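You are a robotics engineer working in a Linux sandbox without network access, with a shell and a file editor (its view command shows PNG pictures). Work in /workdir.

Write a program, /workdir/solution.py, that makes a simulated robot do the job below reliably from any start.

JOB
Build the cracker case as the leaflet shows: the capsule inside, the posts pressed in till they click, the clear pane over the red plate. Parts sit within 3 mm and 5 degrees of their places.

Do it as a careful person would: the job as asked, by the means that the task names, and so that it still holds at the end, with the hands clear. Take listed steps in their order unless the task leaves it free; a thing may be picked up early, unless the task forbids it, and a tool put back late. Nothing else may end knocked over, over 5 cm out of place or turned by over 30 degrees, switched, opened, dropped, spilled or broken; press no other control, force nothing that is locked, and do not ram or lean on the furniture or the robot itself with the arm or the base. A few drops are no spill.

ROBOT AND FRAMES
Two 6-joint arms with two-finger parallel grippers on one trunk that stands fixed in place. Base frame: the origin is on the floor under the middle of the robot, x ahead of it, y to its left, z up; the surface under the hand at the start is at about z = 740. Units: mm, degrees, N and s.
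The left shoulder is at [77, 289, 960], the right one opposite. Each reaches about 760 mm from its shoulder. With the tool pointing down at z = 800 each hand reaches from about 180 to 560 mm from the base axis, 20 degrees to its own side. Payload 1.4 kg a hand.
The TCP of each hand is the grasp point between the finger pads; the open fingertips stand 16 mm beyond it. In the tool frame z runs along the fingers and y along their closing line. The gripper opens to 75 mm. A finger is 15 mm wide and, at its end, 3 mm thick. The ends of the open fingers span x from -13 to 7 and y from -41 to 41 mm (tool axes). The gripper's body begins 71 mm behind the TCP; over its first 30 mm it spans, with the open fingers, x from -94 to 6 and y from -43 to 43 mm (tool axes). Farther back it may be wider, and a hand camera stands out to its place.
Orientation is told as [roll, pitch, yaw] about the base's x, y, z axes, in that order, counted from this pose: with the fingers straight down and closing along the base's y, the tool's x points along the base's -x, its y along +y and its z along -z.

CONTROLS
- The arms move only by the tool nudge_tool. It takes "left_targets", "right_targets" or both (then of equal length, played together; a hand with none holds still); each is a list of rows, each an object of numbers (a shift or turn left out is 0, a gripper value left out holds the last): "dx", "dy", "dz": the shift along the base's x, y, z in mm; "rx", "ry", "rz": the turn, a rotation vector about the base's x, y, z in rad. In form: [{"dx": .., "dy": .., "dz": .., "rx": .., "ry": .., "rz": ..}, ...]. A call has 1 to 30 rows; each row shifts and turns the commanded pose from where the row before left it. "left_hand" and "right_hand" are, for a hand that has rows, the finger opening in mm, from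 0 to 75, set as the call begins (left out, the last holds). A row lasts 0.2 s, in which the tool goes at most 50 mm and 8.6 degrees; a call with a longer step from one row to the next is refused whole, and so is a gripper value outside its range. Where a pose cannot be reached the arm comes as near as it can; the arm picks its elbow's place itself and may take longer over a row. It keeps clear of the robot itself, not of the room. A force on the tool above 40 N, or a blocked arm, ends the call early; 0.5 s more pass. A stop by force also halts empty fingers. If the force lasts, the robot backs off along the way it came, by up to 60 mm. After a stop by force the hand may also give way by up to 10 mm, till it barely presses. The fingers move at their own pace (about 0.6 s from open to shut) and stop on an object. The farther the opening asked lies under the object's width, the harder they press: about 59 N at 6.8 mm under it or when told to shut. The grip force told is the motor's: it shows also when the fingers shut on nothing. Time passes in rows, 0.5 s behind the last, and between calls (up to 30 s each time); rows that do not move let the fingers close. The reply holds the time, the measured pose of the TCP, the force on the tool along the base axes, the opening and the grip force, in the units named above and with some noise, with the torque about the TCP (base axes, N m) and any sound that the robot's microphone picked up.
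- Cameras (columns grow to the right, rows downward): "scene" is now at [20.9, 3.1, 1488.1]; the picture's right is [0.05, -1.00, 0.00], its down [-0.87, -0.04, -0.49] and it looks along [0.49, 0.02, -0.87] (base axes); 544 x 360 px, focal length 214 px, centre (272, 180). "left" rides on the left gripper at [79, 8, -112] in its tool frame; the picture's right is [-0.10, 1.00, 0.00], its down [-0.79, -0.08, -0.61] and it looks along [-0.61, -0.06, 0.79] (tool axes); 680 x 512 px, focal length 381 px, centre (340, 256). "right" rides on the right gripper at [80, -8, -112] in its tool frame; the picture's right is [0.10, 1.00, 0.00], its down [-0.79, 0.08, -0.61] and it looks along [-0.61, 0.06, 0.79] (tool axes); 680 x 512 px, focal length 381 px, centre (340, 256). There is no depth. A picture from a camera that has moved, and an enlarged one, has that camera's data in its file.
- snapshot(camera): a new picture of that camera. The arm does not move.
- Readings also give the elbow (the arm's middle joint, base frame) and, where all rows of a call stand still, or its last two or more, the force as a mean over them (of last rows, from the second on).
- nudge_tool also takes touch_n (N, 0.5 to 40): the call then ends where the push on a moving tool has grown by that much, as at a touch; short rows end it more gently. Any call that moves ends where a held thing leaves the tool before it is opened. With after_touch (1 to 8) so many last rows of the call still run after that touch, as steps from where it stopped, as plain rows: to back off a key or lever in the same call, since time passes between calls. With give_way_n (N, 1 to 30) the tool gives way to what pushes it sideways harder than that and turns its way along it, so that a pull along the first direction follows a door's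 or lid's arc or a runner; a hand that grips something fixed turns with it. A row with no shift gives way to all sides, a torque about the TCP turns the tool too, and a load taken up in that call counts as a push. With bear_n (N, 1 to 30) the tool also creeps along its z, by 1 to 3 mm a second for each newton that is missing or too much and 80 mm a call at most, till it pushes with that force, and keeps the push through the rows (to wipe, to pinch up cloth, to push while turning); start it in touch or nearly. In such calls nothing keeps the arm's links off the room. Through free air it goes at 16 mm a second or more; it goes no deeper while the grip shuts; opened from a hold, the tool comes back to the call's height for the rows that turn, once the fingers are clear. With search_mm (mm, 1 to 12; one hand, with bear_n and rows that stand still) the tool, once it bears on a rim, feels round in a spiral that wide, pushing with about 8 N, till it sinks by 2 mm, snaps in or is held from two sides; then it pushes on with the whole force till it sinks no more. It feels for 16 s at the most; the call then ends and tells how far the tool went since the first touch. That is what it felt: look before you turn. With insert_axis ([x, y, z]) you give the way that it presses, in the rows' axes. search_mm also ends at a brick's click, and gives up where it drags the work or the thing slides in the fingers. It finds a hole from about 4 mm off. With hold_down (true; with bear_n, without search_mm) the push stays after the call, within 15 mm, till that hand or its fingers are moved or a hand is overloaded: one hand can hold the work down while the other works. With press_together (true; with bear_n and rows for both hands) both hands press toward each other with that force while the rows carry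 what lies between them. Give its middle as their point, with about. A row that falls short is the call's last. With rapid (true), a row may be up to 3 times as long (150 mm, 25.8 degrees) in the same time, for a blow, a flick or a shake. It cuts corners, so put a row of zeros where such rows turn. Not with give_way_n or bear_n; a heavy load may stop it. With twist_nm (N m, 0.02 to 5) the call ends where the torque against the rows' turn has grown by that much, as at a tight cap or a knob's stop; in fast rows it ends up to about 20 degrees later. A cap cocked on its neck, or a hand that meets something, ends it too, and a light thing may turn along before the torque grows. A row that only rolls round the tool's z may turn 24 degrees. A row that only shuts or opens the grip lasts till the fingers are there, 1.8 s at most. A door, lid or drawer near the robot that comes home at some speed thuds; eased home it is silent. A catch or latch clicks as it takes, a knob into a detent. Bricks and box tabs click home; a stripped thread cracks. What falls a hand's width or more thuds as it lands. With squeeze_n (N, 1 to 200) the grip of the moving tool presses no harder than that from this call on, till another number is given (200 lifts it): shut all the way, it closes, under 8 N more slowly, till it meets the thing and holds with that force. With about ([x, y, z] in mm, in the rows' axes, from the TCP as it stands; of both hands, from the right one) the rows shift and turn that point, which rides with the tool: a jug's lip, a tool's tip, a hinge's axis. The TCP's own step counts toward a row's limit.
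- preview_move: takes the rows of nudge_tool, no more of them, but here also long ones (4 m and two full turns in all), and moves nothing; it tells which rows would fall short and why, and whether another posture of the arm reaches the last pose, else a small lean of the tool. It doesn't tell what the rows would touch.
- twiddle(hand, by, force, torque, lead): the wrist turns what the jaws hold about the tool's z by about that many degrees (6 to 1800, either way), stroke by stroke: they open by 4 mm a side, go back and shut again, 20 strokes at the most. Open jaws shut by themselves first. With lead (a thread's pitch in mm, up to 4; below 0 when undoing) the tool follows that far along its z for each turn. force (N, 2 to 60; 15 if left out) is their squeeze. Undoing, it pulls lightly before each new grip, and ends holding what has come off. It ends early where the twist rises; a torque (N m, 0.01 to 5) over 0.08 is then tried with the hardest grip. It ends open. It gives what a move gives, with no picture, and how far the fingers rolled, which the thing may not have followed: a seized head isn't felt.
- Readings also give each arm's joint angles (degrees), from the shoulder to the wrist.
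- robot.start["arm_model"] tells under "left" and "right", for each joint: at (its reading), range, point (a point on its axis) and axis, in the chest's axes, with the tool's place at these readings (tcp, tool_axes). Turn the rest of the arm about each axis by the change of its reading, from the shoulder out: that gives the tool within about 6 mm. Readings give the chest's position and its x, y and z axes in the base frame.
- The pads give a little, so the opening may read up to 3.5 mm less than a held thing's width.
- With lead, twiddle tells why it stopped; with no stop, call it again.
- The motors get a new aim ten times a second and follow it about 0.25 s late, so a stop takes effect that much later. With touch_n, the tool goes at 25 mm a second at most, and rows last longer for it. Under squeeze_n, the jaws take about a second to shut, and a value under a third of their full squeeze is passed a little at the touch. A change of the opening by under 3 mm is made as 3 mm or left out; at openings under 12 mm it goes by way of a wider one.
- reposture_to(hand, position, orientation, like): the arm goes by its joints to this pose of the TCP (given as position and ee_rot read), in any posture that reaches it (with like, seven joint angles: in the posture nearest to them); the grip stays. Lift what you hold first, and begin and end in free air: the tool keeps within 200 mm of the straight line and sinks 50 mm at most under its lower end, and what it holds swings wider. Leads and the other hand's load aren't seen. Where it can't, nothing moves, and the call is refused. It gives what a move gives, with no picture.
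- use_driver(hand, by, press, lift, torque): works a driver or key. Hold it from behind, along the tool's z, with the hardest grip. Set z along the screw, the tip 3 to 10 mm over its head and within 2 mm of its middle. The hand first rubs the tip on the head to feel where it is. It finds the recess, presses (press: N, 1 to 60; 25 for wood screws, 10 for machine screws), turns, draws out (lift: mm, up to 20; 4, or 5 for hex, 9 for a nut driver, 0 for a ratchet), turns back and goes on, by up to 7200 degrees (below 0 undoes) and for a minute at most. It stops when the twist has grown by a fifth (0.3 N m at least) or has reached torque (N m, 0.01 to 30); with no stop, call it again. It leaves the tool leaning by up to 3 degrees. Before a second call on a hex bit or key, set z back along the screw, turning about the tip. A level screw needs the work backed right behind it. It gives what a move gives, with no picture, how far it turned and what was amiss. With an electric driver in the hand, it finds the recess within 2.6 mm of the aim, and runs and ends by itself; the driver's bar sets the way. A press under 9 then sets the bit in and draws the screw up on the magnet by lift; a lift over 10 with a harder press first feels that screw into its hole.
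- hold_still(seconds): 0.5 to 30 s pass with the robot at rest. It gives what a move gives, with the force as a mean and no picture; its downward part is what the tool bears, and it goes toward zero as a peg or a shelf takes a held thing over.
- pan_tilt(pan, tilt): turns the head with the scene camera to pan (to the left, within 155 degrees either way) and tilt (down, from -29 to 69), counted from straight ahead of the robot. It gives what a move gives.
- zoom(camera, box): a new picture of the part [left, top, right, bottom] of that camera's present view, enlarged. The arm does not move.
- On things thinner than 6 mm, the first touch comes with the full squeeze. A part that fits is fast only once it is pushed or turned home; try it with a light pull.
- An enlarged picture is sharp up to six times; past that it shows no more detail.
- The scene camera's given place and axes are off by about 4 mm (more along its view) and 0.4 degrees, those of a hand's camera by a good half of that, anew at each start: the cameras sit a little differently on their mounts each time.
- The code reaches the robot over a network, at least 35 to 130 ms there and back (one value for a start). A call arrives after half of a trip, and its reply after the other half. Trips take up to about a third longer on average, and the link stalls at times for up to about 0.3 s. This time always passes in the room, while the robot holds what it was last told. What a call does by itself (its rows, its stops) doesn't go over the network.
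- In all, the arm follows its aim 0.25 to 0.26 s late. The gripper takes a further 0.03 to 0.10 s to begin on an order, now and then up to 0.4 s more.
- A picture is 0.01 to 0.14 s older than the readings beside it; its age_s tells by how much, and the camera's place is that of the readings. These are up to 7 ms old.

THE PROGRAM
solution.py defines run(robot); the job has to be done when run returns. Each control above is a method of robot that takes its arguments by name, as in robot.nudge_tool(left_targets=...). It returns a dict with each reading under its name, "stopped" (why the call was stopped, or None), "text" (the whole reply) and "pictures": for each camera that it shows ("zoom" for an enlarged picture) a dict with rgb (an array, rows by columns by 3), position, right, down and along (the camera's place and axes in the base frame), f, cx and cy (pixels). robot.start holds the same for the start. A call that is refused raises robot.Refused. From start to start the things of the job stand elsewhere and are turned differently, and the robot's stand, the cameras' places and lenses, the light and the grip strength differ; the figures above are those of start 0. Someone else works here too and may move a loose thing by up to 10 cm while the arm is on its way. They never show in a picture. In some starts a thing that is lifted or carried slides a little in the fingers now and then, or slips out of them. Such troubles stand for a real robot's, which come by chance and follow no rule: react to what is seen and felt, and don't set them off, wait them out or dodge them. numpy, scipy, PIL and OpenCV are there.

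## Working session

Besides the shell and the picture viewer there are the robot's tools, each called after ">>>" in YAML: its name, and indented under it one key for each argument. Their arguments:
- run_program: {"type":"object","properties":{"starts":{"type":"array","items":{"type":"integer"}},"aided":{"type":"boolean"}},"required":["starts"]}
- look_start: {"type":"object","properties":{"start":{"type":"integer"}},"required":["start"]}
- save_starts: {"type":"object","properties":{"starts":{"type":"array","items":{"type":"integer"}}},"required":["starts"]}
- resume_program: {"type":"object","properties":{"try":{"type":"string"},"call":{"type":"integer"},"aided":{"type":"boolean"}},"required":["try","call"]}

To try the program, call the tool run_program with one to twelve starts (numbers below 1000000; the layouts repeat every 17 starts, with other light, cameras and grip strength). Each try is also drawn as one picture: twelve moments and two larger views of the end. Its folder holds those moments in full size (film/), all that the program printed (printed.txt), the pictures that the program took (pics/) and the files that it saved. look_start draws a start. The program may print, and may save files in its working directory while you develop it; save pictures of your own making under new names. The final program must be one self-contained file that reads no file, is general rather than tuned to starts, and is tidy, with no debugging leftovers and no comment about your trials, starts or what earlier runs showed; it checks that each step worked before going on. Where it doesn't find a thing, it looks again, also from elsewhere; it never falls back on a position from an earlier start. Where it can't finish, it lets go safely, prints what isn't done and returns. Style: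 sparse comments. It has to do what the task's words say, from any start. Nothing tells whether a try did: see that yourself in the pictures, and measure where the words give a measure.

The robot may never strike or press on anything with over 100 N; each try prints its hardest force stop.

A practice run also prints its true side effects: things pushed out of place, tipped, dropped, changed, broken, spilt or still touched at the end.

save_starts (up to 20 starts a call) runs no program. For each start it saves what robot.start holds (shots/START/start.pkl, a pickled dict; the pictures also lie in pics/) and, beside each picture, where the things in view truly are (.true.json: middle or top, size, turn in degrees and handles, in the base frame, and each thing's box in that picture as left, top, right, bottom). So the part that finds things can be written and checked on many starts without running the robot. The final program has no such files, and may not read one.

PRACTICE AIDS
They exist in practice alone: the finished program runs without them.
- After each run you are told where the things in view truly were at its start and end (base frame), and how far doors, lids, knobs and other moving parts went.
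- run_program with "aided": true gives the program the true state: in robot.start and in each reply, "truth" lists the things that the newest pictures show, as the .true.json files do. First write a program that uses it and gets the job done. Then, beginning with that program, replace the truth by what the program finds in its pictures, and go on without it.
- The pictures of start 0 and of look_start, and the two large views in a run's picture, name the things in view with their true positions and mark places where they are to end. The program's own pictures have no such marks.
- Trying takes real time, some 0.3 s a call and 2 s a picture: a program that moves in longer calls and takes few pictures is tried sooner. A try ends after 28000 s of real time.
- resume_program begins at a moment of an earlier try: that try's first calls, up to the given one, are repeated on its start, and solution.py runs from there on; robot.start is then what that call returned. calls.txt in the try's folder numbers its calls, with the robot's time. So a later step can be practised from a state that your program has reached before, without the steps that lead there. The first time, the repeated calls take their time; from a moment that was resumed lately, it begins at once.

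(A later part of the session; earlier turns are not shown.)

View /tmp/ends.png

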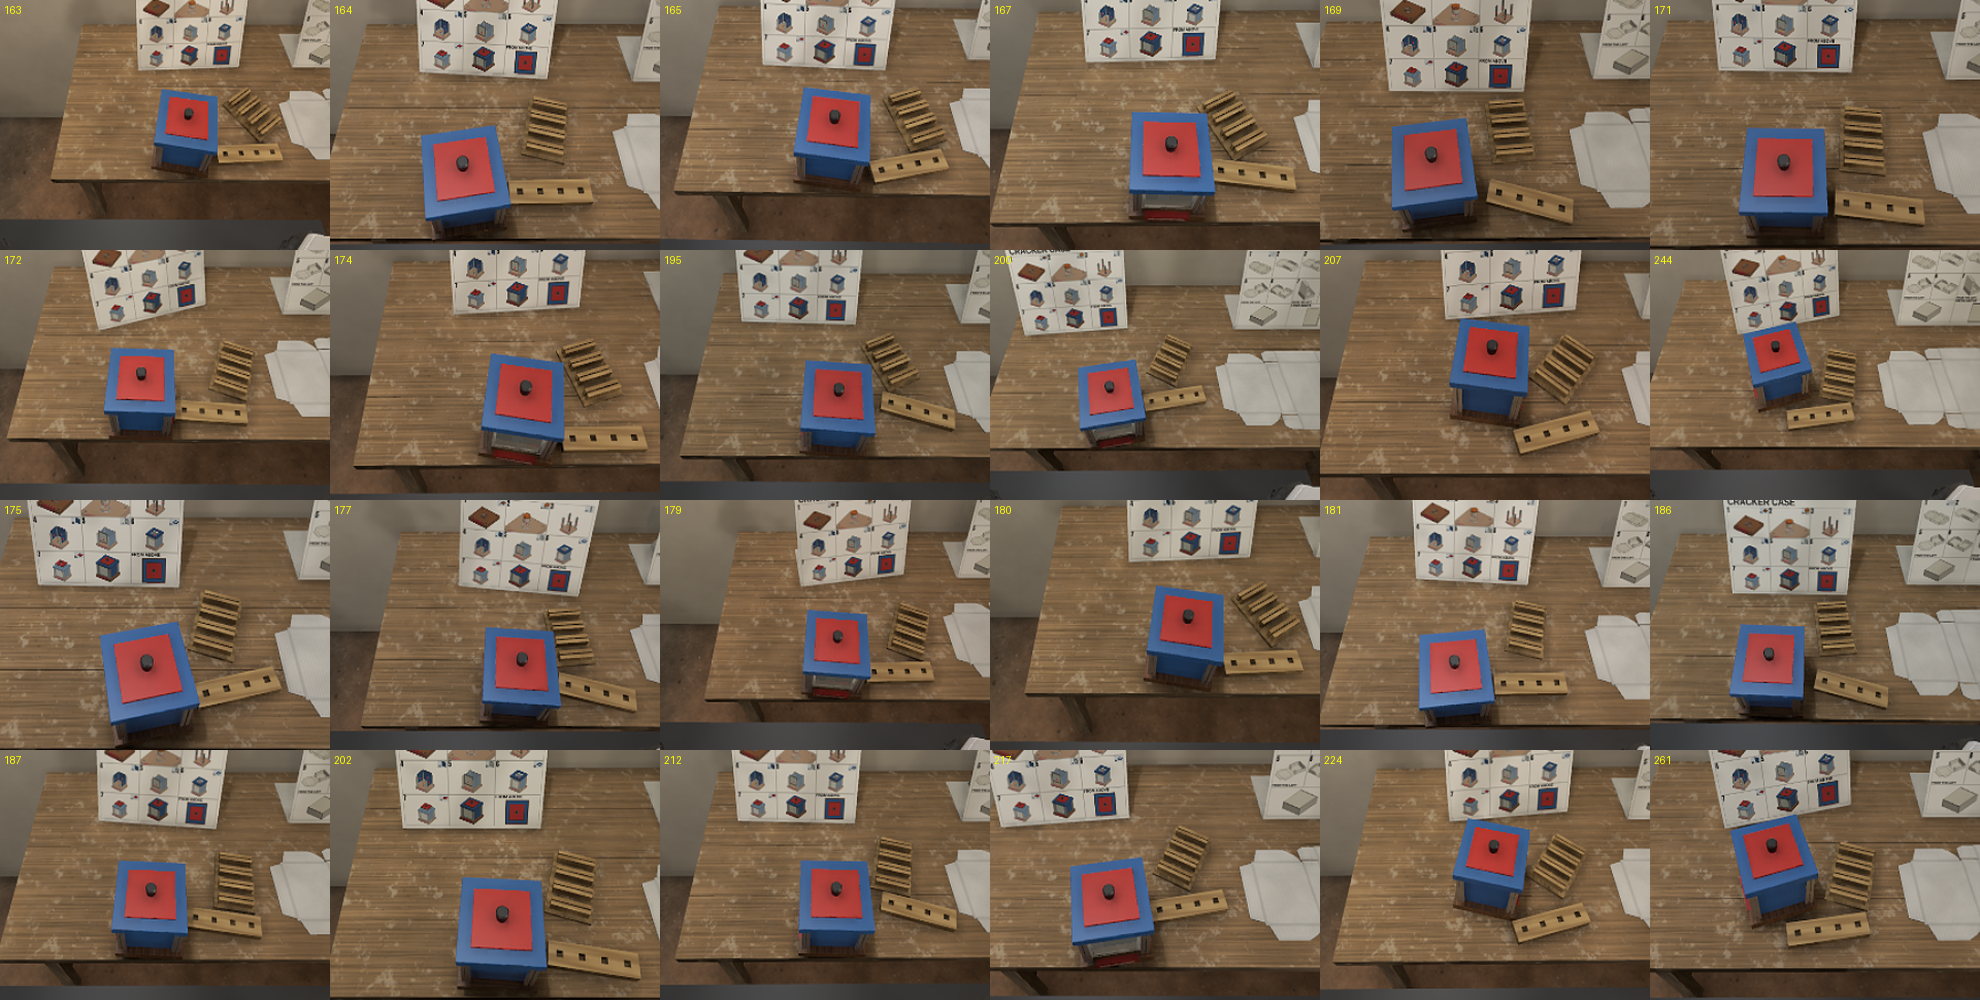

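View /workdir/runs/047_start186/film.png

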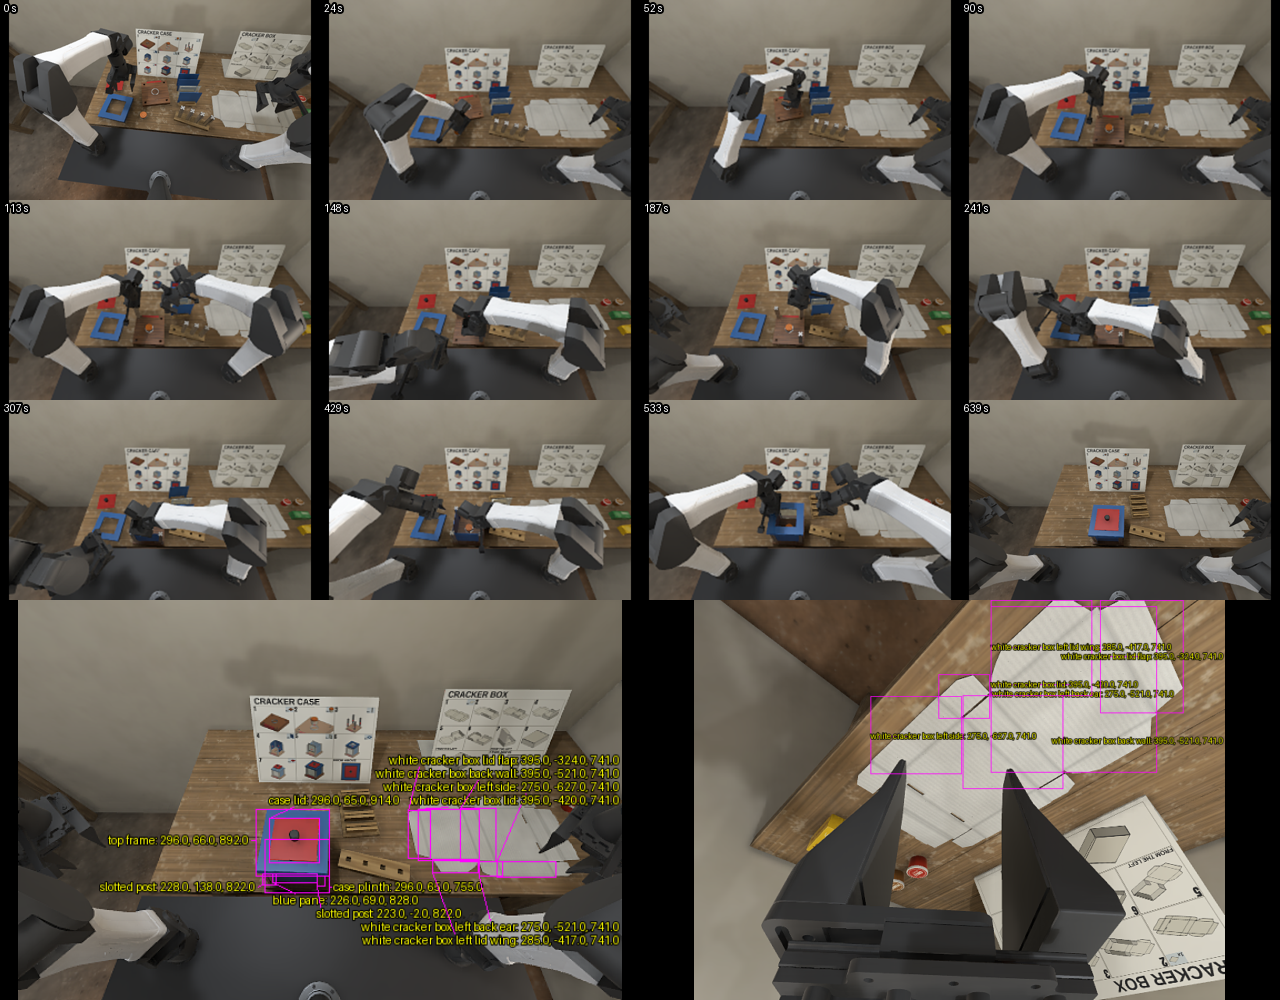

